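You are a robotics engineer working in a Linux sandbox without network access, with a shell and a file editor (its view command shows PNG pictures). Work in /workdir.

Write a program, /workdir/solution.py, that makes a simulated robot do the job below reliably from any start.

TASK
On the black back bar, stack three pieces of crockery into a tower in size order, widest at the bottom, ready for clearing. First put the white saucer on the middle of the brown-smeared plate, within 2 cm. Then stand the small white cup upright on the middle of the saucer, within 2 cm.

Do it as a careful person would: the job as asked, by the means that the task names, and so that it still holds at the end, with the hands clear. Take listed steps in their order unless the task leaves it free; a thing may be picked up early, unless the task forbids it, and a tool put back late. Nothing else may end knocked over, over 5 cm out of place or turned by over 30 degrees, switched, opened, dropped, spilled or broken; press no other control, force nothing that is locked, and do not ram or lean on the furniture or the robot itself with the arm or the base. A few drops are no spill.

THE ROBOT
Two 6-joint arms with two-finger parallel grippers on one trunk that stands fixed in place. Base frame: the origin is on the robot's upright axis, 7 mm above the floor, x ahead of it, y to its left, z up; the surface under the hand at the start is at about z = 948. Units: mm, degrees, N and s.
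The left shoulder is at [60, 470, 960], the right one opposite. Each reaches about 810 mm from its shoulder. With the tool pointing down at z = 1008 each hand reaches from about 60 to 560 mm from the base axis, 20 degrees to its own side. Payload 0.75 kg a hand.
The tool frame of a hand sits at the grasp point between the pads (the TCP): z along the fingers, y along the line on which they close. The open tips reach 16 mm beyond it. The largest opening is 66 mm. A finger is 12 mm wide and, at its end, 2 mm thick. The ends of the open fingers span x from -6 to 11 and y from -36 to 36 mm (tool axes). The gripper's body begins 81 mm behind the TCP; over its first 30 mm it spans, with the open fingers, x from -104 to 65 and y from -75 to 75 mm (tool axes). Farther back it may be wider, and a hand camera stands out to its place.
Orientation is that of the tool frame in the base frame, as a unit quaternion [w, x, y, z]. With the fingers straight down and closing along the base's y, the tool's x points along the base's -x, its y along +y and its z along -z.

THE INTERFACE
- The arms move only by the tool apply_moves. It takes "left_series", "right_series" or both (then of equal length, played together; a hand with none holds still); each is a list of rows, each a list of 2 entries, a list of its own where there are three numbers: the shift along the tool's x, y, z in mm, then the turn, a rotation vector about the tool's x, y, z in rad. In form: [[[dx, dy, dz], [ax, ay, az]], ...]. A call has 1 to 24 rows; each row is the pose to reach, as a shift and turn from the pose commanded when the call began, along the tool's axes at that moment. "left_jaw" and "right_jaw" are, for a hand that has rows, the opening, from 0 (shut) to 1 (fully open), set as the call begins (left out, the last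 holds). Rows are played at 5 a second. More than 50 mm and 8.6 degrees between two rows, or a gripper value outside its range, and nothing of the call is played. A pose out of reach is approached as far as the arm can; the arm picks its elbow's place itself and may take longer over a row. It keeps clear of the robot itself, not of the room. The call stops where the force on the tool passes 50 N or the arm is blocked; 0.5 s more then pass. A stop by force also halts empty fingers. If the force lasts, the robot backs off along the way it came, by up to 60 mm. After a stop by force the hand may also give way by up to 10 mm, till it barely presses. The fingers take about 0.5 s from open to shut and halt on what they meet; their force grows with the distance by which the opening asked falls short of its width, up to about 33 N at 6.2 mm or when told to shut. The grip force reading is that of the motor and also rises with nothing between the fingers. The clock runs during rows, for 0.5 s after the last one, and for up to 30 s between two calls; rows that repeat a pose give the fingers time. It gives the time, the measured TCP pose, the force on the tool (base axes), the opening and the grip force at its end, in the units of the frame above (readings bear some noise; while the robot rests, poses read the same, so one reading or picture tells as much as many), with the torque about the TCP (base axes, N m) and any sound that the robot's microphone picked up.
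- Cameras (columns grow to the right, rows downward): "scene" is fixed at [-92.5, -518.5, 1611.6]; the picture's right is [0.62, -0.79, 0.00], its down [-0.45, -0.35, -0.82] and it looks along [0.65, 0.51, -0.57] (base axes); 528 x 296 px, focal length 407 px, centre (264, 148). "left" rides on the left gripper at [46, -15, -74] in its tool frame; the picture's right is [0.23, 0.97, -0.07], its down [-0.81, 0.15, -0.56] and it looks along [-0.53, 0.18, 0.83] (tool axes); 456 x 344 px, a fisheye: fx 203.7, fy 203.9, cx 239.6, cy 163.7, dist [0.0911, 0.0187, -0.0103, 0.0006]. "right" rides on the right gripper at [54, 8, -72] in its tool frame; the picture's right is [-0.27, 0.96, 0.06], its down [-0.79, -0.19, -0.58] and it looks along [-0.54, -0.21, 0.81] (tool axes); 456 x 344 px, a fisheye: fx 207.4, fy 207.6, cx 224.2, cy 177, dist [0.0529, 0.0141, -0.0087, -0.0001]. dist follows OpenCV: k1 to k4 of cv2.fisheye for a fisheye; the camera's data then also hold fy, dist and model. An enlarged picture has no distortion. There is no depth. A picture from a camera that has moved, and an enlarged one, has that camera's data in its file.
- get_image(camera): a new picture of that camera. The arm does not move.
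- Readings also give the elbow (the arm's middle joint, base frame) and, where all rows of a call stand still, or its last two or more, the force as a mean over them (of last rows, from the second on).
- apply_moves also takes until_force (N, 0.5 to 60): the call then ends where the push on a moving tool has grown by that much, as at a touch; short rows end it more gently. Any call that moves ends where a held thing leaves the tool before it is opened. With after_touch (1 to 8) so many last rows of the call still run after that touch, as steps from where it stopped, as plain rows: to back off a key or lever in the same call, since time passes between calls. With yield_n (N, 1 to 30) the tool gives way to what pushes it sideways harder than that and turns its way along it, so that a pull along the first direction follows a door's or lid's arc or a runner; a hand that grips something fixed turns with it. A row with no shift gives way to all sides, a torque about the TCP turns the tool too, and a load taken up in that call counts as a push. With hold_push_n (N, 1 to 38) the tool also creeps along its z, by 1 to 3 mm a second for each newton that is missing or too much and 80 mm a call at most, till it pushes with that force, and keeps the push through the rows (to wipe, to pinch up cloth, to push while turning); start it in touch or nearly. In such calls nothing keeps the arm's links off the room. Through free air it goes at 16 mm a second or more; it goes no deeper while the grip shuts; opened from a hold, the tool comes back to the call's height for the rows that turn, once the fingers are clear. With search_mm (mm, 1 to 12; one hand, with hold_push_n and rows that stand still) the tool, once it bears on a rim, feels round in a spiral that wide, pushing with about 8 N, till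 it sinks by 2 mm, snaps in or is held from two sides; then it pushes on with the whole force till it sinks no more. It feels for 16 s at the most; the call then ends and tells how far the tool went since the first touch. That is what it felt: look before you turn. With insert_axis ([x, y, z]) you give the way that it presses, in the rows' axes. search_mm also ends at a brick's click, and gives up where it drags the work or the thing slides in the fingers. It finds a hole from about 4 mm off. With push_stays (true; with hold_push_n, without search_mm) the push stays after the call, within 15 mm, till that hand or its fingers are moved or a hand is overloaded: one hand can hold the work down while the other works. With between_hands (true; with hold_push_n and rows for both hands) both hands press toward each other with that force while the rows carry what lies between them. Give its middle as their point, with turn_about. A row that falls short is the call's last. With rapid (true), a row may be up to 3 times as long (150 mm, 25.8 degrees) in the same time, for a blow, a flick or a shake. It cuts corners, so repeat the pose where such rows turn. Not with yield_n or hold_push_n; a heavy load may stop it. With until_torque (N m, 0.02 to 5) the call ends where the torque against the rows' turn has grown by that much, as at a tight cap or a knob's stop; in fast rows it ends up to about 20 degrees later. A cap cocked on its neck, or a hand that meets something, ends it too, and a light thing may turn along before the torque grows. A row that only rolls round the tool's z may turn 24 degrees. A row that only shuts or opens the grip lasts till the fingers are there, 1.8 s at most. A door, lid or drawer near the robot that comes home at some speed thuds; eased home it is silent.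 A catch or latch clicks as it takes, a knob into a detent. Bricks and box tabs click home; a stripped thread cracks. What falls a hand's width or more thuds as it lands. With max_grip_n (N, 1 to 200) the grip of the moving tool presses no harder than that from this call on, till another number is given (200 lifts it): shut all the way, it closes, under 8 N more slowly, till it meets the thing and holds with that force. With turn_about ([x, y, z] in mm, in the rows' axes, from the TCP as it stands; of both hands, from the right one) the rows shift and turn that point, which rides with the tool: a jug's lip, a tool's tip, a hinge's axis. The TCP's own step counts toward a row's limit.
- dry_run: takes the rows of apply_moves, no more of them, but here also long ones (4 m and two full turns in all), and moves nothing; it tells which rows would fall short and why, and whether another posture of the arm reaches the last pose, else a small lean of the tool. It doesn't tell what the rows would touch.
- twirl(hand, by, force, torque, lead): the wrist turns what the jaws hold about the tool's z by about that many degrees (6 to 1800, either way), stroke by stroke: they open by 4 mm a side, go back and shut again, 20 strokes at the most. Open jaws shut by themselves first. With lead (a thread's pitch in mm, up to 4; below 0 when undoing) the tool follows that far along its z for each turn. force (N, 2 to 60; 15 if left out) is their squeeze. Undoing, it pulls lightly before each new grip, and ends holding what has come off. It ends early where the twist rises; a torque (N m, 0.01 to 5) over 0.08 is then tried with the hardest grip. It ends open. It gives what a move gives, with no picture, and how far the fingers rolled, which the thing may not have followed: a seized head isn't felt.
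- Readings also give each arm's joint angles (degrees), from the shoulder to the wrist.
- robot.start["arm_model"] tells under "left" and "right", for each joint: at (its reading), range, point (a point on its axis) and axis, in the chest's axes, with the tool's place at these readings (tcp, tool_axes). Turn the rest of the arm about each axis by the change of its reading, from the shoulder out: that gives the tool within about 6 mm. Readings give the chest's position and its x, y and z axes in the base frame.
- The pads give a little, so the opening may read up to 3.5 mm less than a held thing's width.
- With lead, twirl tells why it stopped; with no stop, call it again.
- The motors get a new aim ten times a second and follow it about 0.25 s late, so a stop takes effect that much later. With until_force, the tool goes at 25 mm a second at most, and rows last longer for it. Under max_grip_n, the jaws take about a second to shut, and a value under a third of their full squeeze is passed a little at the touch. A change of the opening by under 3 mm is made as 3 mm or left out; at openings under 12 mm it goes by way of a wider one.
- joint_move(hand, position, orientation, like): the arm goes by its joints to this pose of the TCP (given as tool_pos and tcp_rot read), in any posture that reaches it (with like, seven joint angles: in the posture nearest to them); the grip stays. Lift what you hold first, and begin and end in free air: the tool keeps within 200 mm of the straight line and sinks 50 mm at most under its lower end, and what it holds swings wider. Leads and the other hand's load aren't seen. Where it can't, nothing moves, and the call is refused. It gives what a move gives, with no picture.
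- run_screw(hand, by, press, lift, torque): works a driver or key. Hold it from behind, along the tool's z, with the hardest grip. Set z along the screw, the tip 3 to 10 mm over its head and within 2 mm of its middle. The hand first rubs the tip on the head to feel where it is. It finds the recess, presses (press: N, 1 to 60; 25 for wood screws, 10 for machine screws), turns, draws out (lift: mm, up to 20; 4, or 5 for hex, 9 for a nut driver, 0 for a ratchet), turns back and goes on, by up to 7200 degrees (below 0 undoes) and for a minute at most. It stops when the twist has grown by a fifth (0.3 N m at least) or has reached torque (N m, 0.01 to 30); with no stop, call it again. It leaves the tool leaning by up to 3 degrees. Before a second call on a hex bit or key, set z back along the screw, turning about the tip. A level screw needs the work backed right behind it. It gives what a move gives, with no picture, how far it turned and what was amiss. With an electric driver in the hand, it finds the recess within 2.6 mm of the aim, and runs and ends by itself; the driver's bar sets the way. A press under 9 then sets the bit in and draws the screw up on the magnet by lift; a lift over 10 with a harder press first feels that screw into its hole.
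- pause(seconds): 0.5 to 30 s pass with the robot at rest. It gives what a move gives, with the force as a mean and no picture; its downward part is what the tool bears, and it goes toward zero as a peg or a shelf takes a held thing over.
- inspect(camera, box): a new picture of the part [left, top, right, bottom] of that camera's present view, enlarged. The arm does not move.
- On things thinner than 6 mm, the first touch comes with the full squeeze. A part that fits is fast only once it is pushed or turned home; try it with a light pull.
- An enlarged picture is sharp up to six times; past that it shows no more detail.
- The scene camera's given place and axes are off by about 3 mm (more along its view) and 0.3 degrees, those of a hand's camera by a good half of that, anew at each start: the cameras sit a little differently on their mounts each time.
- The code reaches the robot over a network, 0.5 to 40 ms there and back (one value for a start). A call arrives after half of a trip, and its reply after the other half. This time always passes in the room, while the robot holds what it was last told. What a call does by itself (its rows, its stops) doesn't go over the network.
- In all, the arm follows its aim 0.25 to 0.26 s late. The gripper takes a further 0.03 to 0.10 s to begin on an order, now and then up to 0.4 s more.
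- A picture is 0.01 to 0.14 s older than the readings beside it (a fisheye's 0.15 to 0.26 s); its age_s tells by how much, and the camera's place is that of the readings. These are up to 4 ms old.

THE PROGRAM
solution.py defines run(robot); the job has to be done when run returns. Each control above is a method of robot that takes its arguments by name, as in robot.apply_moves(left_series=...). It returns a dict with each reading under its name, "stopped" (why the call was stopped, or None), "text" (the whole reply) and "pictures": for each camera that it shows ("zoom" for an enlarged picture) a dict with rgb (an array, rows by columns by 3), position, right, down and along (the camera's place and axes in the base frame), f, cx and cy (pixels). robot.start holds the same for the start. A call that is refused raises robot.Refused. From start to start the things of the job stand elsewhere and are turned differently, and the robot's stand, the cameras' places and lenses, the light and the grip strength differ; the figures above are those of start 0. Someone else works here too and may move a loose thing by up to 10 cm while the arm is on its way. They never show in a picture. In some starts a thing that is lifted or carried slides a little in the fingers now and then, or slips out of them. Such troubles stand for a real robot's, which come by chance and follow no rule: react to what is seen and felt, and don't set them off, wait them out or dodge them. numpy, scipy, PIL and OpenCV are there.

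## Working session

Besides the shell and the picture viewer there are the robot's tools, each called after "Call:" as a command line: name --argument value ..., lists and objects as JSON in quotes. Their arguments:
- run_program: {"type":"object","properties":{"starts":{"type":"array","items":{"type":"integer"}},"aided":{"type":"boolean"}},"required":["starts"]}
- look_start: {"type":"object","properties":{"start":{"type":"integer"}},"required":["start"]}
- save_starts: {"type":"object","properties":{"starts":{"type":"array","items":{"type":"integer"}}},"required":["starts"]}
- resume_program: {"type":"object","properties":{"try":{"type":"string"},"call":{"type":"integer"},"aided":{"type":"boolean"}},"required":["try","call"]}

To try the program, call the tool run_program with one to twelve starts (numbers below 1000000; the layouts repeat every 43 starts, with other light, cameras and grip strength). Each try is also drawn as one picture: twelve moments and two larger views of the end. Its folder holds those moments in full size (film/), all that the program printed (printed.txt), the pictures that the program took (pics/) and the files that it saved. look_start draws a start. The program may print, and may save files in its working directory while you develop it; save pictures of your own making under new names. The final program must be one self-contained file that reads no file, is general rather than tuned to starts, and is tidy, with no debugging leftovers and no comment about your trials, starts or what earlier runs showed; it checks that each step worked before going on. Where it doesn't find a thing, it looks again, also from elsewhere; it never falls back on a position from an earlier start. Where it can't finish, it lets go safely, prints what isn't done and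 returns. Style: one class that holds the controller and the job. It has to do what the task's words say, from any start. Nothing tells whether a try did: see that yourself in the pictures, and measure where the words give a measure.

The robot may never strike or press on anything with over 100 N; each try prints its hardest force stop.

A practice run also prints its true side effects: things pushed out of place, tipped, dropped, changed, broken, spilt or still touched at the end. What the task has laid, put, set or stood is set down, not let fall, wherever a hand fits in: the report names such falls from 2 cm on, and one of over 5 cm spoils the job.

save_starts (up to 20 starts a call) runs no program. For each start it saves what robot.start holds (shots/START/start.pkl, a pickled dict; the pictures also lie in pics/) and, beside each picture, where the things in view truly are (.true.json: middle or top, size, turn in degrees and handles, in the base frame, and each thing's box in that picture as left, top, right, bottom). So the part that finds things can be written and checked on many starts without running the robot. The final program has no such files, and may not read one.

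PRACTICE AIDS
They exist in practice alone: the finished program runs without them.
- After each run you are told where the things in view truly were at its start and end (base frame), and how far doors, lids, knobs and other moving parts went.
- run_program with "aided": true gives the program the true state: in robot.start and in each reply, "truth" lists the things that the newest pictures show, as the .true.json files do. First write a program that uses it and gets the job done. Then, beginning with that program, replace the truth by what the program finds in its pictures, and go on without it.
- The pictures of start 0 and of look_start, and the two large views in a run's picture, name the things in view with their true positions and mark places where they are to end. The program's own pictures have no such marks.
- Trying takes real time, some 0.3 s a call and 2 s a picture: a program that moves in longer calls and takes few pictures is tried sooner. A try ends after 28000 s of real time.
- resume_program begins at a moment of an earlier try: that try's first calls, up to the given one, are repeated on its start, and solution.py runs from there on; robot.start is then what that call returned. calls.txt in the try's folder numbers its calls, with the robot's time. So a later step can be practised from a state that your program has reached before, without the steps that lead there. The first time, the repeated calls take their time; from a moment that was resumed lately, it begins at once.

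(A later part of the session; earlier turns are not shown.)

```bash
cd /workdir && sed -n 1,420p job.py
```

```text
    def go(self, hand, pose, step, free=True, **options):
        """Move to a pose, in free air again until it is reached; a stop is a setback."""
        for _ in range(3):
            if not self.move(hand, pose, step, free=free, **options):
                raise Setback(f"the {hand} hand was stopped")
            if not free or np.linalg.norm(self.tool(hand)[0] - self.target[hand][:3]) < 4.5:
                return

    def touch_down(self, hand, pose_for, highest, lowest):
        """Lower the hand in small steps till it is held up; gives the height of the touch."""
        lags = []
        for height in np.arange(highest, lowest - 0.1, -2.0):
            self.go(hand, pose_for(height), 4, free=False)
            lags.append(self.tool(hand)[0][2] - self.target[hand][2])
            if len(lags) > 2 and lags[-1] > max(min(lags) + 2.4, 1.8) and np.diff(lags[-3:]).min() > 0.4:
                break
        return height + lags[-1]

    def parking(self, hand, choice):
        """A pose over the robot's own stand; choice 0 hides the least of the bar from the scene camera."""
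        level = self.level or BAR_HEIGHT
        spots = [piece["foot"] for piece in self.where.values()]
        if len(spots) < 3:
            spots = [[x, y, level] for x in range(350, 751, 100) for y in range(-400, 501, 100)]
        sight = unit(np.array(spots, float) - self.eye)
        options = []
        for bearing in (0, 30, 60, 90):
            pose = self.pose_round(hand, bearing, 210, max(level + 190, 1130), 0)
            chain = self.posture(hand, pose[:3], self.axes(hand, pose))[1][1:] + [pose[:3]]
            arm = np.vstack([np.linspace(a, b, 8) for a, b in zip(chain, chain[1:])]
                            + [pose[:3] + HAND_OUTLINE @ self.axes(hand, pose).T]) - self.eye
            gap = np.linalg.norm(np.cross(sight[:, None], arm), axis=2).min(1)
            options.append((np.clip(130 - gap, 0, 80).mean() + 0.002 * bearing, pose))
        return sorted(options, key=lambda option: option[0])[choice][1]

    def pose_round(self, hand, bearing, radius, height, tilt):
        """A pose so many degrees round the shoulder, from straight ahead toward the robot's middle."""
        angle = np.radians(-bearing if hand == "left" else bearing)
        return np.r_[self.shoulder[hand][:2] + radius * np.array([np.cos(angle), np.sin(angle)]), height, tilt, 0, 0]

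    def park(self, hand, choice=0):
        pose, here = self.parking(hand, choice), self.target[hand].copy()
        if self.level is not None and here[2] < self.level + 90:
            here[:3] -= 25 * self.axes(hand, here)[:, 2]
            self.move(hand, here, 6)
            self.move(hand, np.r_[here[:2], self.level + 130, here[3:]], 15)
        if np.abs(pose - here).max() > 30:
            self.move(hand, pose, 35, opening=FULL_OPENING, arc=True)

    # ---- seeing

    def picture(self, camera, box=None):
        """A new picture or an enlarged part of one, with the hand's own fingers marked."""
        if box is None:
            pic = dict(self.robot.get_image(camera=camera)["pictures"][camera], camera=camera)
        else:
            pic = dict(self.robot.inspect(camera=camera, box=box)["pictures"]["zoom"], camera=camera)
        if camera == "scene":
            return pic
        position, axes = self.tool(camera)
        finger = FINGER + [0, self.now[camera + "_grip_width"] / 2, 0]
        return hide(pic, [position + finger * [1, side, 1] @ axes.T for side in (1, -1)])

    def enlarged(self, pic, piece):
        """A close picture of a piece, with room for a cup's handle or for the tower on a plate."""
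        radius, height = {"cup": (54, 35), "saucer": (64, 12), "plate": (50, 70)}[piece["kind"]]
        at = project(pic, np.vstack([surface(piece), circle(piece, radius, height)]))
        margin, size = 0.06 * np.ptp(at, axis=0).max() + 4, np.array(np.shape(pic["rgb"])[1::-1])
        corner = np.clip(at.min(0) - margin, 0, size - 24)
        return self.picture(pic["camera"], [int(v) for v in (*corner, *np.clip(at.max(0) + margin, corner + 24, size))])

    def guess_level(self, pic):
        """First estimate of the bar's height and the crockery's scale, from how large the dishes look."""
        eye, slack = pic["position"][2], (12, 0.1, 0.1 if pic["camera"] == "scene" else 4, 0.05)
        dishes = [piece for scale in (0.88, 0.94, 1.0, 1.06) for kind in ("plate", "saucer")
                  for piece in search(pic, kind, BAR_HEIGHT * scale + FLOOR, scale, [550, 0], 750, slack, 3)
                  if abs(piece["scale"] - scale) < 0.09 and looks_right(pic, piece)
                  and (kind == "plate") == (smear(pic, piece) > 0.03)]

        def implied_scale(dish):
            ratio = dish["scale"] / (eye - dish["foot"][2])
            return ratio * (eye - FLOOR) / (1 + ratio * BAR_HEIGHT)

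        def merit(dish):
            partners = [other["support"] for other in dishes
                        if other["kind"] != dish["kind"] and abs(implied_scale(other) - implied_scale(dish)) < 0.03]
            return 2 * dish["support"] + max(partners, default=0)

        for dish in sorted(dishes, key=merit, reverse=True)[:3]:
            dish = fit_outline(self.enlarged(pic, dish), dish, slack, 10)
            if dish["support"] > 0.65:
                self.scale = implied_scale(dish)
                self.level = BAR_HEIGHT * self.scale + FLOOR
                self.gauged = pic["camera"] != "scene"
                return

    def gauge_level(self, hand, pic, dish):
        """Measure height and scale: the scene camera and a hand's camera see one dish from two heights."""
        position = self.tool(hand)[0]
        height = position[2] + (pic["position"] - position) @ dish["axis"]
        drop = (pic["position"] - dish["foot"]) @ dish["axis"] / dish["scale"]
        ratio = self.scale / (self.eye[2] - self.level)
        scale = ratio * (self.eye[2] - height) / (1 - ratio * drop)
        self.scale = scale + np.clip(0.5 * (self.scale - scale), -0.015, 0.015)
        level = self.eye[2] - self.scale / ratio
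        for piece in self.where.values():
            piece["foot"] = self.eye + (piece["foot"] - self.eye) * (self.eye[2] - level) / (self.eye[2] - self.level)
            piece["scale"] = self.scale
        self.level, self.gauged = level, True

    def spot(self, pic, kind):
        """Find a piece that stands on the bar and confirm it enlarged; None if it does not show."""
        slack = SCENE_SLACK if pic["camera"] == "scene" else HAND_SLACK
        for piece in search(pic, kind, self.level, self.scale, [550, 0], 750, slack, 12)[:4]:
            if 150 < piece["foot"][0] < 950:
                zoom = self.enlarged(pic, piece)
                piece = fit_outline(zoom, dict(piece, scale=self.scale), slack, 8)
                if piece["support"] > 0.55 and looks_right(zoom, piece):
                    return dict(piece, picture=zoom)
        return None

    def spot_tower(self, plate):
        """What stands on the plate: each piece's offset from the plate's foot."""
        zoom, tower = plate["picture"], {}
        saucer = fit_outline(zoom, find_rim(zoom, "saucer", plate, 39), (4, 1, 1.5, 1e-4), 4)
        if saucer["support"] > 0.55:
            tower["saucer"] = saucer
        cup = find_rim(zoom, "cup", tower.get("saucer", plate), 55)
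        if cup["support"] > 0.5:
            tower["cup"] = cup
        return {kind: piece["foot"] - plate["foot"] for kind, piece in tower.items()}

    def spot_leaning(self, pic, plate):
        """The offset of a saucer that lies across the plate's rim, if one does."""
        saucer = find_rim(pic, "saucer", plate, 150)
        if saucer["support"] > 0.45:
            zoom = self.enlarged(pic, saucer)
            saucer = fit_outline(zoom, saucer, (8, 1, 5, 1e-4), 10)
            if saucer["support"] > 0.6 and looks_right(zoom, saucer):
                return {"saucer": saucer["foot"] - plate["foot"]}
        return {}

    def viewpoints(self):
        """The cameras to look through, one after the other, with the arms placed for each."""
        for choice in range(4):
            for hand in HANDS:
                self.park(hand, choice)
            yield "scene"
        for hand in HANDS:
            self.park(hand)
        for hand in HANDS:
            for bearing in (0, 25, 50):
                self.move(hand, self.pose_round(hand, bearing, 440, (self.level or BAR_HEIGHT) + 200, 55), 35, arc=True)
                yield hand
            self.park(hand)

    def survey(self):
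        """Find the three pieces and see how far the tower has got."""
        found, tower = {}, {}
        for camera in self.viewpoints():
            pic = self.picture(camera)
            if self.level is None:
                self.guess_level(pic)
            if self.level is None:
                continue
            plate = self.spot(pic, "plate")
            if plate:
                found.setdefault("plate", plate)
                tower.update(self.spot_tower(plate))
            for kind in sorted({"saucer", "cup"} - {*found, *tower}):
                piece = self.spot(pic, kind)
                if piece and (kind == "cup" or not plate or apart(piece, plate) > 140 * self.scale):
                    found[kind] = piece
                elif plate and kind == "saucer":
                    tower.update(self.spot_leaning(pic, plate))
            if len({*found, *tower}) == 3:
                break
        if "cup" in found:
            self.handle = handle_bearing(found["cup"]["picture"], found["cup"])
        feet = {kind: piece["foot"] for kind, piece in found.items()}
        self.stood += list(feet.values())
        feet.update({kind: feet["plate"] + offset for kind, offset in tower.items()})
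        self.where, self.tower = {kind: make_piece(kind, foot, self.scale) for kind, foot in feet.items()}, tower

    def track(self, hand, piece, slack=HAND_SLACK, reach=18.0, least=0.5):
        """Find a piece again with a hand's camera, in the frame of that hand's readings."""
        kind = piece["kind"]
        if kind in self.tower:
            plate = self.track(hand, dict(piece, kind="plate", foot=piece["foot"] - self.tower[kind]), slack, reach, 0.4)
            return dict(plate, kind=kind, foot=plate["foot"] + self.tower[kind])
        pic = self.picture(hand)
        if self.load:
            pic = hide(pic, [surface(self.in_room(hand, self.load["hold"]))])
        seen = fit_outline(pic, dict(piece, scale=self.scale), slack, reach)
        if seen["support"] < least + 0.2:
            for rival in search(pic, kind, piece["foot"][2], self.scale, piece["foot"], 140, slack, axis=piece["axis"]):
                if rival["support"] > seen["support"] + 0.1 and rival["strain"] < 3.5 and looks_right(pic, rival):
                    seen = rival
        if seen["support"] < least:
            raise Setback(f"the {kind} is not where it was")
        return dict(seen, picture=pic)

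    # ---- poses of the job

    def pose_at(self, hand, piece, forward, height, tool_point, tool_up, swing):
        """The pose that lays a tool point forward of and above a piece's foot, along the tool's heading."""
        pose = np.r_[piece["foot"], 90.0, 0.0, swing]
        for _ in range(4):
            heading = self.axes(hand, pose)[:, 2] * [1, 1, 0]
            heading = unit(heading - UP * (heading @ piece["axis"]) / piece["axis"][2])
            pose = self.aim(hand, piece["foot"] + forward * heading + height * piece["axis"], piece["axis"],
                            np.array(tool_point, float), tool_up, swing)
        return pose

    def heading(self, hand, pose):
        x, y, _ = self.axes(hand, pose)[:, 2]
        return np.degrees(np.arctan2(y, x))

    @staticmethod
    def tool_up(hand, kind, tilt):
        """Where 'up' lies in tool axes: a cup is held by its sides, a saucer from above and below."""
        side = [-1, 0] if kind == "cup" else [0, -1 if hand == "left" else 1]
        return np.r_[np.sin(np.radians(tilt)) * np.array(side), -np.cos(np.radians(tilt))]

    def scoop_pose(self, hand, saucer, under, height, swing, tilt=SCOOP_TILT):
        """The lower fingertip so far under a saucer's rim, and so high above its foot."""
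        tip = [0, 0, TIP] - self.tool_up(hand, "saucer", 90) * (SCOOP_OPENING / 2 + 2)
        forward = under - PROFILES["saucer"][-1, 0] * self.scale
        return self.pose_at(hand, saucer, forward, height, tip, self.tool_up(hand, "saucer", tilt), swing)

    def level_pose(self, hand, piece, forward, height, tilt, swing, back=1.0):
        """The fingers side by side, pointing at a place forward of and above a piece's foot from so far back."""
        return self.pose_at(hand, piece, forward, height, [0, 0, back], self.tool_up(hand, "cup", tilt), swing)

    def usual_hold(self, hand, kind, tilt):
        """How a piece comes to lie in the fingers, in tool axes."""
        if kind == "cup":
            up = self.tool_up(hand, kind, tilt)
            return make_piece(kind, [0, 0, 1] - up * CUP_GRIP * self.scale, self.scale, up)
        up, inward = self.tool_up(hand, kind, 76.5), self.tool_up(hand, kind, 166.5)
        return make_piece(kind, [0, 0, 4] + (60 * inward - 11 * up) * self.scale, self.scale, up)

    def carry_pose(self, load, place, gap, swing, forward=0.0, tilt=CARRY_TILT):
        """The pose that holds a load over a place, its lowest point so far above the place's foot."""
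        hand, hold = load["hand"], load["hold"]
        up = self.tool_up(hand, "saucer", tilt) if hold["kind"] == "saucer" else hold["axis"]
        sag = -((surface(hold) - hold["foot"]) @ up).min()
        return self.pose_at(hand, place, forward, gap + sag, hold["foot"], up, swing)

    def in_room(self, hand, hold):
        position, axes = self.tool(hand)
        return make_piece(hold["kind"], position + axes @ hold["foot"], self.scale, axes @ hold["axis"])

    def in_tool(self, hand, piece):
        position, axes = self.tool(hand)
        return make_piece(piece["kind"], (piece["foot"] - position) @ axes, self.scale, piece["axis"] @ axes)

    # ---- planning

    def effort(self, hand, poses, pieces):
        """How awkward a few poses are: infinite where out of reach or in the way of a piece."""
        gap = min(self.clearance(hand, pose, pieces) for pose in poses)
        if gap < 3 or not all(self.feasible(hand, pose) for pose in poses):
            return np.inf
        spans, radii = zip(*[self.stretch(hand, pose) for pose in poses])
        return (0.4 * abs(poses[0][5]) + max(0, max(spans) - 560) + 0.5 * max(0, 200 - min(radii))
                + 2 * max(0, 15 - gap))

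    def bystanders(self, kind, place=None):
        """The other pieces, without those at a place."""
        return [other for name, other in self.where.items() if name != kind and not (place and apart(other, place) < 40)]

    def handle_effort(self, hand, pose):
        """The cup's handle has to point away from the hand, or in between its fingers."""
        off = 0.0 if self.handle is None else abs(wrap(self.handle - self.heading(hand, pose)))
        return np.inf if 54 < off < 155 else 2 * np.clip(off - 38, 0, 16)

    def take_effort(self, load, piece, swing):
        hand, tilt, kind = load["hand"], load["tilt"], piece["kind"]
        if kind == "saucer":
            poses, extra = [self.scoop_pose(hand, piece, *stage, swing) for stage in ((14, 0), (-22, 5))], 0.0
        else:
            poses = [self.level_pose(hand, piece, *stage, tilt, swing) for stage in ((0, 30), (-52, 42))]
            extra = self.handle_effort(hand, poses[0]) + abs(tilt - 52)
        return self.effort(hand, poses, self.bystanders(kind)) + extra + 12 * self.failures.count((kind, hand, swing))

    def put_effort(self, load, place, swing):
        hand, kind = load["hand"], load["hold"]["kind"]
        poses = [self.carry_pose(load, place, CARRY_GAP, swing, forward) for forward in (0, -STANDOFF[kind])]
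        if kind == "saucer":
            poses.append(self.scoop_pose(hand, place, 5, 16, swing, 48))
        return self.effort(hand, poses, self.bystanders(kind, place))

    def plan(self, piece, place):
        """The easiest way for one hand to bring a piece to a place, or None."""
        options = []
        for hand in HANDS:
            if max(np.linalg.norm(end["foot"] - self.shoulder[hand]) for end in (piece, place)) > self.links.sum() + 60:
                continue
            for tilt in (50.0, 55.0, 60.0) if piece["kind"] == "cup" else (CARRY_TILT,):
                load = {"hand": hand, "tilt": tilt, "hold": self.usual_hold(hand, piece["kind"], tilt)}
                takes = {swing: self.take_effort(load, piece, swing) for swing in SWINGS}
                puts = {swing: self.put_effort(load, place, swing) for swing in SWINGS}
                options += [dict(load, swing=first, effort=takes[first] + puts[second])
                            for first in SWINGS for second in SWINGS if np.sign(first) == np.sign(second)]
        return min([option for option in options if option["effort"] < np.inf],
                   key=lambda option: option["effort"], default=None)

    def free_spot(self, piece):
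        """A bare place among those where the crockery stood, from which a piece can go on to the plate."""
        pic, plate, kind = self.picture("scene"), self.where["plate"], piece["kind"]
        radius = PROFILES[kind][-1, 0]
        bright = channel(pic, "bright")
        bare = np.nanmedian(sample(bright, project(pic, circle(plate, 110, 0)))) + 50
        low, high = np.min(self.stood, 0), np.max(self.stood, 0)
        spots = [make_piece(kind, [x, y, self.level], self.scale)
                 for x in np.arange(low[0], high[0] + 1, 35) for y in np.arange(low[1], high[1] + 1, 35)]
        for spot in sorted(spots, key=lambda spot: abs(spot["foot"][1]) + 0.5 * spot["foot"][0]):
            roomy = all(apart(spot, other) > radius + PROFILES[other["kind"]][-1, 0] + 35 for other in self.bystanders(kind))
            shade = sample(bright, project(pic, [circle(spot, part * radius, 0) for part in (0.3, 0.7, 1.2)]))
            if roomy and (shade < bare).mean() > 0.9 and self.plan(piece, spot) and self.plan(spot, plate):
                return spot
        raise Setback(f"no hand can bring the {kind} to the plate")

    def route(self, place, standoff):
        """The stops (place, swing, forward) on the load's way to a place, clear of the cup."""
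        load = self.load
        hand, start, kind = load["hand"], load["over"], load["hold"]["kind"]
        effort, swing = min((self.put_effort(load, place, swing) + 0.1 * abs(swing - load["swing"]), swing)
                            for swing in SWINGS if np.sign(swing) == np.sign(load["swing"]))
        swing = swing if effort < np.inf else load["swing"]
        first, last = (complex(*(end["foot"] - self.shoulder[hand])[:2]) for end in (start, place))
        parts = np.linspace(0, 1, int(abs(last - first) / 80) + 2)[1:]
        tall = [other for other in self.bystanders(kind) if other["kind"] == "cup"]
        options = []
        for bulge in (0, -50, 50, -100, 100, -150):
            points = first * (last / first) ** parts
            points *= 1 + bulge * np.sin(np.pi * parts) / abs(points)
            stops = [(dict(place, foot=np.r_[self.shoulder[hand][:2] + [point.real, point.imag], place["foot"][2]]),
                      load["swing"] + (swing - load["swing"]) * part, -standoff * part) for point, part in zip(points, parts)]
            poses = [self.carry_pose(load, stop[0], CARRY_GAP, *stop[1:]) for stop in stops]
            gaps = [self.clearance(hand, pose, tall) if self.feasible(hand, pose) else 0.0 for pose in poses[:-1]]
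            gaps += [apart(stop[0], cup) - 110 * self.scale for stop in stops[:-1] for cup in tall]
            options.append((min(gaps + [20.0]), stops))
        return max(options, key=lambda option: option[0])[1]

    # ---- steps of the job

    def close_in(self, hand, piece, stages, opening):
        """Come down to a piece through viewpoints, finding it again at each."""
        kind = piece["kind"]
        for number, (pose_for, slack, reach, least) in enumerate(stages):
            self.go(hand, pose_for(piece), 12 if number else 30, opening=opening, arc=number == 0)
            seen = self.track(hand, piece, slack, reach, least)
            if apart(seen, piece) > (20 if number else 45):
                raise Setback(f"the {kind} has been moved")
            if number == 0 and kind not in self.tower:
                if kind == "saucer" and not self.gauged and seen["support"] > 0.7:
                    self.gauge_level(hand, seen["picture"], seen)
                if kind == "cup" and self.handle is None:
                    self.handle = handle_bearing(seen["picture"], seen)
            piece = seen
        return piece

    def holds(self):
        hand, kind = self.load["hand"], self.load["hold"]["kind"]
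        return self.now[hand + "_grip_width"] > (35 * self.scale if kind == "cup" else 1.2)

    def check_hold(self):
        """Make sure that the load is still in the fingers, and see how a saucer lies there now."""
        hand, hold = self.load["hand"], self.load["hold"]
        if not self.holds():
            raise Setback(f"the {hold['kind']} is not in the fingers")
        if hold["kind"] == "saucer":
            pic, best = self.picture(hand), 0.4
            for pivot in np.radians([[0, 0, 0], [7, 0, 0], [-7, 0, 0], [0, 14, 0], [0, -14, 0]]):
                guess = make_piece("saucer", turn(pivot) @ hold["foot"], self.scale, turn(pivot) @ hold["axis"])
                seen = fit_outline(pic, self.in_room(hand, guess), (6, 3, 3, 1e-4), 7)
                if seen["support"] > best + 0.1:
                    self.load["hold"], best = self.in_tool(hand, seen), seen["support"]
                if best > 0.7:
                    return

    def take_saucer(self, plan):
        """Slide the lower finger under the saucer's rim, pinch the rim and lift."""
        hand, swing = plan["hand"], plan["swing"]
        saucer = self.close_in(hand, self.where["saucer"], [
            (lambda piece: self.scoop_pose(hand, piece, -22, 105, swing), HAND_SLACK, 22, 0.5),
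            (lambda piece: self.scoop_pose(hand, piece, -20, 55, swing), HAND_SLACK, 15, 0.5),
            (lambda piece: self.scoop_pose(hand, piece, -16, 16, swing), CLOSE_SLACK, 8, 0.5)], SCOOP_OPENING)
        self.tip_error = self.touch_down(hand, lambda height: self.scoop_pose(hand, saucer, -9 - height / 2, height, swing), 10, -10)
        # The pad would catch on the bar, so the tip skims just above it.
        height = self.tip_error + 2.5
        for under in (-7, 0, 6, 12):
            self.go(hand, self.scoop_pose(hand, saucer, under, height, swing), 3, free=False)
            wanted = self.scoop_pose(hand, saucer, under, self.tip_error + 1.5, swing)
            height += 0.7 * np.clip(wanted[2] - self.tool(hand)[0][2], -2, 2)
        self.jaws(hand, 0, 5, max_grip_n=200)
        self.load = dict(plan, origin=saucer, over=saucer)
        self.go(hand, self.carry_pose(self.load, saucer, 2, swing, 6, 58), 4, free=False)

    def take_cup(self, plan):
        """Pass the open fingers round the cup's narrower lower half, then grip its straight upper half."""
        hand, swing, tilt = plan["hand"], plan["swing"], plan["tilt"]
        cup = self.close_in(hand, self.where["cup"], [
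            (lambda piece: self.level_pose(hand, piece, 0, 30, 38, swing, 150), HAND_SLACK, 20, 0.55),
            (lambda piece: self.level_pose(hand, piece, 0, 30, 45, swing, 92), HAND_SLACK, 12, 0.5),
            (lambda piece: self.level_pose(hand, piece, -54, 50, tilt - 3, swing), CLOSE_SLACK, 6, 0.3)], FULL_OPENING)
        self.go(hand, self.level_pose(hand, cup, -38, 35 * self.scale, tilt, swing), 5)
        self.go(hand, self.level_pose(hand, cup, -10, 31 * self.scale, tilt, swing), 4, free=False)
        self.go(hand, self.level_pose(hand, cup, 0, CUP_GRIP * self.scale, tilt, swing), 4, free=False)
        self.jaws(hand, 0, 6, max_grip_n=25)
        hold = self.in_tool(hand, cup)
        hold["foot"][1] = 0.0
        handle = 0.0 if self.handle is None else self.handle - self.heading(hand, self.target[hand])
        self.load = dict(plan, hold=hold, origin=cup, over=cup, handle=handle)

    def carry(self, place, standoff=0.0):
        load = self.load
```

```bash
cd /workdir && sed -n 420,600p job.py; cat dbg.py; cat lg.sh rep.py sh.py pk.py
```

```text
        load = self.load
        for stop, swing, forward in self.route(place, standoff):
            self.go(load["hand"], self.carry_pose(load, stop, CARRY_GAP, swing, forward), 16)
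            load.update(over=stop, swing=swing)
            self.check_hold()

    def carry_to_plate(self, plate):
        """Carry the load to the plate, following it if it has been moved; gives the plate as last seen."""
        load = self.load
        for _ in range(3):
            self.carry(plate, STANDOFF[load["hold"]["kind"]])
            expected, plate = plate, self.track(load["hand"], plate, CARRY_SLACK, 20)
            pose = self.carry_pose(load, plate, 20, load["swing"])
            if np.linalg.norm(self.drawn_in(load["hand"], pose) - pose) > 10:
                raise Setback("the plate is out of this hand's reach")
            if apart(plate, expected) < 15:
                break
        return plate

    def set_down_saucer(self, place, seat):
        """Lower the saucer till its far side rests, then stand the lower finger up so that the rim slides off it."""
        load = self.load
        hand, swing = load["hand"], load["swing"]
        self.go(hand, self.carry_pose(load, place, seat + 14, swing, 0, 62), 6)
        self.touch_down(hand, lambda gap: self.carry_pose(load, place, gap, swing, 0, 62), seat + 7, seat - 1)
        place = dict(place, foot=place["foot"] - self.tool(hand)[1][:, 0] * load["hold"]["foot"][0])
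        self.jaws(hand, SCOOP_OPENING, 4)
        self.load = None
        rest = seat + np.clip(self.tip_error, -2, 4)
        tilt = next((tilt for tilt in range(28, 52, 4)
                     if self.feasible(hand, self.scoop_pose(hand, place, 2, rest, swing, tilt))), 52)
        self.go(hand, self.scoop_pose(hand, place, 2, rest + 11, swing, tilt), 12, free=False)
        rest = self.touch_down(hand, lambda height: self.scoop_pose(hand, place, 2, height, swing, tilt), rest + 7, rest - 3)
        self.go(hand, self.scoop_pose(hand, place, 1, rest + 3, swing, tilt), 3, free=False)
        self.go(hand, self.scoop_pose(hand, place, -18, rest + 11, swing, tilt), 4, free=False)

    def set_down_cup(self, place, seat):
        """Lower the cup till it stands, open the fingers and draw them back."""
        load = self.load
        hand, swing = load["hand"], load["swing"]
        self.go(hand, self.carry_pose(load, place, seat + 20, swing), 8)
        self.touch_down(hand, lambda gap: self.carry_pose(load, place, gap, swing), seat + 14, seat - 12)
        cup = self.in_room(hand, load["hold"])
        self.jaws(hand, FULL_OPENING)
        self.load = None
        self.go(hand, self.level_pose(hand, cup, -48, CUP_GRIP + 8, load["tilt"], swing), 4, free=False)

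    def set_down(self, place, seat=0.0):
        if self.load["hold"]["kind"] == "saucer":
            self.set_down_saucer(place, seat)
        else:
            self.set_down_cup(place, seat)

    def bring(self, kind, aside=False):
        """Put a piece on the tower, or on a free spot if it is in the way or has to change hands."""
        piece, place = self.where[kind], self.where["plate"]
        plan = None if aside else self.plan(piece, place)
        if plan is None:
            aside, place = True, self.free_spot(piece)
            plan = self.plan(piece, place)
        hand = plan["hand"]
        self.attempt = (kind, hand, plan["swing"])
        if kind == "saucer":
            self.take_saucer(plan)
        else:
            self.take_cup(plan)
        origin = self.load["origin"]
        bar = dict(origin, foot=origin["foot"] - UP * self.tower.pop(kind, np.zeros(3)))
        self.go(hand, self.carry_pose(self.load, bar, CARRY_GAP, plan["swing"], 6 * (kind == "saucer")), 6)
        self.check_hold()
        place = make_piece(place["kind"], [*place["foot"][:2], bar["foot"][2]], self.scale, bar["axis"])
        if aside:
            self.carry(place)
            self.set_down(place)
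            return
        place = self.carry_to_plate(place)
        if kind == "cup":
            self.handle = self.load["handle"] + self.heading(hand, self.target[hand])
            place["foot"] += (self.tower["saucer"] + self.cup_balance()) * [1, 1, 0]
        self.set_down(place, SEAT[kind] * self.scale)

    def cup_balance(self):
        """Where the cup's body stands on the saucer, so that with its handle it is about in the middle."""
        return np.zeros(3) if self.handle is None else turn(UP * np.radians(self.handle)) @ [-4.0, 0, 0]

    def slide_saucer(self):
        """With a fingertip, slide the saucer to the plate's middle, or right off if it only leans on the rim."""
        saucer, offset = self.where["saucer"], self.tower["saucer"]
        shift = unit(offset * [1, 1, 0]) * 165 * self.scale * (np.linalg.norm(offset[:2]) > 85 * self.scale) - offset
        effort, hand, tilt = min(
            (self.effort(hand, [self.level_pose(hand, dict(saucer, foot=saucer["foot"] + part * shift), 0, 7, tilt, 0, TIP)
                                for part in (0, 1)], self.bystanders("saucer", self.where["plate"])) + tilt, hand, tilt)
            for hand in HANDS for tilt in (15, 25, 35, 45, 52))
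        if effort == np.inf:
            raise Setback("the saucer is out of reach")
        saucer = self.close_in(hand, saucer, [
            (lambda piece: self.level_pose(hand, piece, 0, 0, tilt, 0, 170), HAND_SLACK, 22, 0.5),
            (lambda piece: self.level_pose(hand, piece, 0, 10, tilt, 0, 70), HAND_SLACK, 12, 0.5)], FULL_OPENING)
        self.go(hand, self.level_pose(hand, saucer, 0, 24, tilt, 0, TIP), 8, opening=0)
        height = self.touch_down(hand, lambda height: self.level_pose(hand, saucer, 0, height, tilt, 0, TIP), 18, -4) - 2
        for part in np.linspace(0, 1, int(np.linalg.norm(shift) / 15) + 2)[1:]:
            end = dict(saucer, foot=saucer["foot"] + part * shift)
            self.go(hand, self.level_pose(hand, end, 0, height, tilt, 0, TIP), 4, free=False)
        self.go(hand, self.level_pose(hand, end, 0, height + 25, tilt, 0, TIP), 5)

    def let_go(self):
        """After a setback, put a piece that is still held back where it stood, or else down where it is."""
        try:
            if self.load and self.holds():
                self.carry(self.load["origin"])
                self.set_down(self.load["origin"])
        except (Setback, self.robot.Refused):
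            if self.load and self.holds():
                hand = self.load["hand"]
                drop = surface(self.in_room(hand, self.load["hold"]))[:, 2].min() - self.load["origin"]["foot"][2]
                self.move(hand, self.target[hand] - np.r_[UP * max(drop, 0), 0, 0, 0], 3, free=False, until_force=15)
                self.jaws(hand, FULL_OPENING if self.load["hold"]["kind"] == "cup" else SCOOP_OPENING)
        self.load = None

    def undone(self):
        """What the last survey leaves to do, in order."""
        saucer, cup = self.tower.get("saucer"), self.tower.get("cup")
        steps = []
        if saucer is None or np.linalg.norm(saucer[:2]) > (14 if cup is None else 18):
            steps.append("saucer")
        if saucer is None or cup is None or np.linalg.norm((cup - saucer - self.cup_balance())[:2]) > 11:
            steps.append("cup")
        return steps

    def advance(self, kind):
        """Do the next thing that is needed to get a piece into its place."""
        unseen = [name for name in ("plate", kind) if name not in self.where]
        if unseen:
            raise Setback("cannot see the " + " and the ".join(unseen))
        if kind == "saucer" and "cup" in self.tower:
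            self.bring("cup", aside=True)
        elif kind == "saucer" and kind in self.tower:
            self.slide_saucer()
        else:
            self.bring(kind)

    def run(self):
        for hand in HANDS:
            self.take_command(hand)
        for rounds_left in range(ROUNDS, -1, -1):
            self.attempt = None
            try:
                self.survey()
                if not self.undone() or not rounds_left:
                    break
                self.advance(self.undone()[0])
            except (Setback, self.robot.Refused) as setback:
                print(f"Looking again: {setback}.")
                self.failures.append(self.attempt)
                self.let_go()
        for kind in self.undone():
            print(f"Not done: the {kind} is not seen on the middle of the {'plate' if kind == 'saucer' else 'saucer'}.")


def run(robot):
    CrockeryStacker(robot).run()


import json as _json
class _Spy:
    def __init__(s,r):
        s.r=r; s.start=r.start; s.Refused=r.Refused; s.T={}; s.log=open('log.txt','w'); s.n=0; s.pics=[]; s.note(r.start)
    def w(s,*a): print(s.n,*a,file=s.log,flush=True)
    def note(s,o):
        for t in o.get('truth') or []:
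            if 'centre' in t and t['name'] in ('saucer','used plate','espresso cup'):
                v=(t['centre'],t['tilt'],t['yaw'])
                if s.T.get(t['name'],{}).get('v')!=v: s.w('   TRUE',t['name'],*v)
                s.T[t['name']]=dict(t,v=v)
    def __getattr__(s,name):
        def f(**k):
            o=getattr(s.r,name)(**k); s.n+=1; s.note(o)
            if name=='apply_moves' and (o['stopped'] or not o['text'].startswith('time')): s.w('TEXT',o['text'].split('time:')[0][:400],o['stopped'])
            for c,p in o.get('pictures',{}).items():
                s.pics.append(dict(n=s.n,cam=k.get('camera'),zoom=c=='zoom',pic=dict(p),T=dict(s.T),stack=[x.name for x in __import__('traceback').extract_stack()[4:-1]]))
            return o
        return f
class _D(CrockeryStacker):
    def move(s,h,pose,*a,**k):
        d=super().move(h,pose,*a,**k); p,R=s.tool(h); o=s.now
        s.robot.w(' mv',h[0],pose.round(0),'e',(p-pose[:3]).round(1),'q',np.round(o[h+'_joint angles'][4:]),'F',np.round(o[h+'_wrist_force']),'w',o[h+'_grip_width']); return d
    def jaws(s,h,*a,**k):
        d=super().jaws(h,*a,**k); s.robot.w(' jaws',a[0],s.now[h+'_grip_width']); return d
    def plan(s,*a,**k):
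        r=super().plan(*a,**k); s.robot.w('PLAN',a[0]['kind'],r and {k:v for k,v in r.items() if k!='hold'}); return r
    def survey(s):
        super().survey(); s.robot.w('SURVEY level',round(s.level or 0,1),'scale',round(s.scale or 0,3),'handle',s.handle and round(s.handle),{k:v['foot'].round().tolist() for k,v in s.where.items()},{k:v.round().tolist() for k,v in s.tower.items()})
    def track(s,h,piece,*a,**k):
        try: r=super().track(h,piece,*a,**k)
        finally: s.robot.pics[-1].update(guess={x:piece[x] for x in ('kind','foot','axis','scale')},args=a)
        s.robot.w('track',r['kind'],r['foot'].round(1),np.degrees(r['axis'][:2]).round(1),'sup',round(r['support'],2),'strain',round(r['strain'],1)); return r
    def picture(s,c,*a,**k):
        r=super().picture(c,*a,**k); s.robot.pics[-1].update(scale=s.scale,level=s.level,hold=s.load and s.load['hold'])
        if c!='scene': s.robot.pics[-1].update(tool=s.tool(c),width=s.now[c+'_grip_width'])
        return r
    def check_hold(s):
        super().check_hold(); r=s.load['hold']
        if r['kind']=='saucer': s.robot.w('hold',r['foot'].round(1),r['axis'].round(2))
        else: s.picture(s.load['hand'])
    def touch_down(s,*a,**k):
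        r=super().touch_down(*a,**k); s.robot.w('touch',round(r,1)); return r
def run(robot):
    np.set_printoptions(suppress=True,linewidth=200,legacy='1.25')
    spy=_Spy(robot)
    import builtins,pickle
    def pr(*a,**k):
        builtins.print(*a,**k)
        if 'file' not in k: spy.w('PRINT',*a)
    _D.run.__globals__['print']=pr
    try: _HOOK(spy).run()
    finally: pickle.dump(spy.pics,open('pics.pkl','wb'))
_HOOK=_D
#!/bin/bash
# lg.sh run from to [grep]
awk -v a=$2 -v b=$3 '$1>=a && $1<=b' runs/$1/log.txt | grep -E "${4:-.}" | sed -E 's/ q \[[^]]*\]//; s/\.0([],} ])/\1/g; s/\. / /g; s/\.\]/]/g; s/  +/ /g; s/\[ /[/g; s/espresso //; s/used //; s/\.0$//' | cut -c1-230
import sys,glob,re,numpy as np
for f in sorted(glob.glob(f'runs/{sys.argv[1]}_start*/log.txt'),key=lambda f:int(re.findall(r'start(\d+)',f)[0])):
    L=open(f).read().split('\n'); T={}; T0={}; mt={}
    for l in L:
        m=re.match(r'\d+ +TRUE (.*?) \[(.*)\] (\S+) (\S+)',l)
        if m:
            T[m[1]]=(np.array(eval(m[2])),float(m[3]),float(m[4])); T0.setdefault(m[1],T[m[1]]); mt[m[1]]=max(mt.get(m[1],0),float(m[3]))
    if len(T)<3: print(f,'?'); continue
    s,p,c=T['saucer'],T['used plate'],T['espresso cup']; y=np.radians(c[2]); b=c[0][:2]-10.5*np.array([np.cos(y),np.sin(y)]); n=np.linalg.norm
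    print(f.split('/')[1],'saucer %4.1f cup body %4.1f mid %4.1f dz %d tilt %d | plate moved %d | max tilt s %d c %d'%(n((s[0]-p[0])[:2]),n(b-s[0][:2]),n((c[0]-s[0])[:2]),c[0][2]-s[0][2],c[1],n(p[0]-T0['used plate'][0]),mt['saucer'],mt['espresso cup']),(s[0]-p[0])[:2],(b-s[0][:2]).round(),[l.split(' ')[0]+l.split('again:')[-1][:45] for l in L if 'PRINT' in l])
import pk,sys
ims=[];lab=[]
for a in sys.argv[3:]:
    run,ns=a.split(':'); ns=[int(n) for n in ns.split(',')]
    for p in pk.load(run.replace('_','_start')):
        if p['n'] in ns: ims.append(p['pic']['rgb']); lab.append(f"{run} {p['n']}")
pk.sheet(ims,cols=int(sys.argv[1]),w=int(sys.argv[2]),labels=lab)
import pickle,sys,numpy as np,cv2
from PIL import Image
def load(run): return pickle.load(open(f'/workdir/runs/{run}/pics.pkl','rb'))
def sheet(ims,cols=4,w=400,out='/workdir/pics/m.png',labels=None):
    tiles=[]
    h=int(w*0.76)
    for i,im in enumerate(ims):
        im=np.ascontiguousarray(np.asarray(im,np.uint8)); s=min(w/im.shape[1],h/im.shape[0])
        im=cv2.resize(im,(int(im.shape[1]*s),int(im.shape[0]*s)),interpolation=cv2.INTER_AREA if s<1 else cv2.INTER_CUBIC)
        t=np.zeros((h,w,3),np.uint8); t[:im.shape[0],:im.shape[1]]=im
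        if labels: cv2.putText(t,str(labels[i]),(2,12),0,0.45,(255,255,0),1)
        tiles.append(t)
    while len(tiles)%cols: tiles.append(np.zeros((h,w,3),np.uint8))
    Image.fromarray(np.vstack([np.hstack(tiles[i:i+cols]) for i in range(0,len(tiles),cols)])).save(out)
if __name__=='__main__':
    P=load(sys.argv[1]); a,b=(int(sys.argv[2]),int(sys.argv[3])) if len(sys.argv)>2 else (0,9999)
    P=[p for p in P if a<=p['n']<=b][:24]
    sheet([p['pic']['rgb'] for p in P],labels=[f"{p['n']} {p['cam']} {'/'.join(p['stack'][-3:])}" for p in P])
```

```bash
cd /workdir && ls runs; ls runs/011* | head -40; python3 rep.py 011; nproc; free -g
```

```text
003_start2
004_start11
005_start1
005_start20
005_start8
006_start1
007_start22
008_start18
009_start0
009_start1
009_start2
009_start3
010_start0
010_start1
010_start10
010_start15
010_start24
010_start26
010_start3
010_start31
010_start4
010_start5
010_start7
010_start9
011_start10
011_start11
011_start12
011_start13
011_start14
011_start26
011_start31
011_start5
011_start6
011_start7
011_start8
011_start9
runs/011_start10:
calls.txt
film
film.png
log.txt
pics
pics.pkl
printed.txt
solution.py

runs/011_start11:
calls.txt
film
film.png
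log.txt
pics
pics.pkl
printed.txt
solution.py

runs/011_start12:
calls.txt
film
film.png
log.txt
pics
pics.pkl
printed.txt
solution.py

runs/011_start13:
calls.txt
film
film.png
log.txt
pics
pics.pkl
printed.txt
solution.py

011_start5 saucer 12.1 cup body  4.8 mid  5.8 dz 29 tilt 0 | plate moved 133 | max tilt s 27 c 3 [11.  5.] [-5. -1.] ['88 the plate is not where it was.', '121 the left hand was stopped.']
011_start6 saucer 13.0 cup body 68.2 mid 64.8 dz 21 tilt 15 | plate moved 66 | max tilt s 18 c 15 [ 1. 13.] [-20. -65.] ['73 the cup has been moved.', '84 the cup is not where it was.', '97 the cup is not where it was.', '179 cannot see the cup.', '223 cannot see the cup.', '266 cannot see the cup.', '309 cannot see the cup.', '356 cannot see the cup.', '402 cannot see the cup.', '448 cannot see the cup.', '490490 PRINT Not done: the cup is not seen on th']
011_start7 saucer  5.1 cup body 279.0 mid 289.5 dz 14 tilt 0 | plate moved 1 | max tilt s 18 c 0 [-5. -1.] [274.  55.] ['70 the cup has been moved.', '75 no hand can bring the cup to the plate.', '79 no hand can bring the cup to the plate.', '83 no hand can bring the cup to the plate.', '87 no hand can bring the cup to the plate.', '91 no hand can bring the cup to the plate.', '95 no hand can bring the cup to the plate.', '99 no hand can bring the cup to the plate.', '103 no hand can bring the cup to the plate.', '107 no hand can bring the cup to the plate.', '111 no hand can bring the cup to the plate.', '114114 PRINT Not done: the cup is not seen on th']
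011_start8 saucer  6.4 cup body  5.6 mid  5.0 dz 25 tilt 0 | plate moved 0 | max tilt s 17 c 2 [ 5. -4.] [-5.  2.] []
011_start9 saucer  5.1 cup body  5.7 mid  6.0 dz 26 tilt 0 | plate moved 0 | max tilt s 18 c 2 [ 1. -5.] [-4. -4.] []
011_start10 saucer 11.2 cup body 314.2 mid 319.5 dz 9 tilt 78 | plate moved 110 | max tilt s 18 c 78 [ -5. -10.] [   8. -314.] ['87 the plate is not where it was.', '150 cannot see the cup.', '196 cannot see the cup.', '238 cannot see the cup.', '280 cannot see the cup.', '323 cannot see the cup.', '366 cannot see the cup.', '408 cannot see the cup.', '450 cannot see the cup.', '492 cannot see the cup.', '536 cannot see the cup.', '581581 PRINT Not done: the cup is not seen on th']
011_start11 saucer 317.2 cup body 318.0 mid 317.0 dz 26 tilt 0 | plate moved 0 | max tilt s 0 c 5 [ 87. 305.] [ -85. -306.] ['92 the cup has been moved.', '452452 PRINT Not done: the saucer is not seen on', '452452 PRINT Not done: the cup is not seen on th']
011_start12 saucer 307.4 cup body 573.3 mid 573.8 dz 18 tilt 0 | plate moved 0 | max tilt s 0 c 0 [-38. 305.] [ 106. -563.] ['48 cannot see the plate and the saucer.', '86 cannot see the plate and the saucer.', '127 cannot see the plate and the saucer.', '169 cannot see the plate and the saucer.', '210 cannot see the plate and the saucer.', '249 cannot see the plate and the saucer.', '289 cannot see the plate and the saucer.', '329 cannot see the plate and the saucer.', '373 cannot see the plate and the saucer.', '413 cannot see the plate and the saucer.', '452 cannot see the plate and the saucer.', '493 cannot see the plate and the saucer.', '537537 PRINT Not done: the saucer is not seen on', '537537 PRINT Not done: the cup is not seen on th']
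011_start13 saucer  6.4 cup body  6.8 mid  6.0 dz 25 tilt 0 | plate moved 2 | max tilt s 18 c 2 [5. 4.] [-2. -6.] []
011_start14 saucer  7.3 cup body  5.5 mid 12.4 dz 29 tilt 0 | plate moved 0 | max tilt s 18 c 3 [ 7. -2.] [ 2. -5.] []
011_start26 saucer 18.4 cup body 288.4 mid 280.2 dz 13 tilt 0 | plate moved 0 | max tilt s 17 c 0 [-14. -12.] [-181. -224.] ['277277 PRINT Not done: the saucer is not seen on', '277277 PRINT Not done: the cup is not seen on th']
011_start31 saucer  5.0 cup body  2.3 mid 12.8 dz 27 tilt 0 | plate moved 0 | max tilt s 18 c 3 [5. 0.] [2. 1.] []
2
               total        used        free      shared  buff/cache   available
Mem:               3           0           3           0           0           3
Swap:              0           0           0
```

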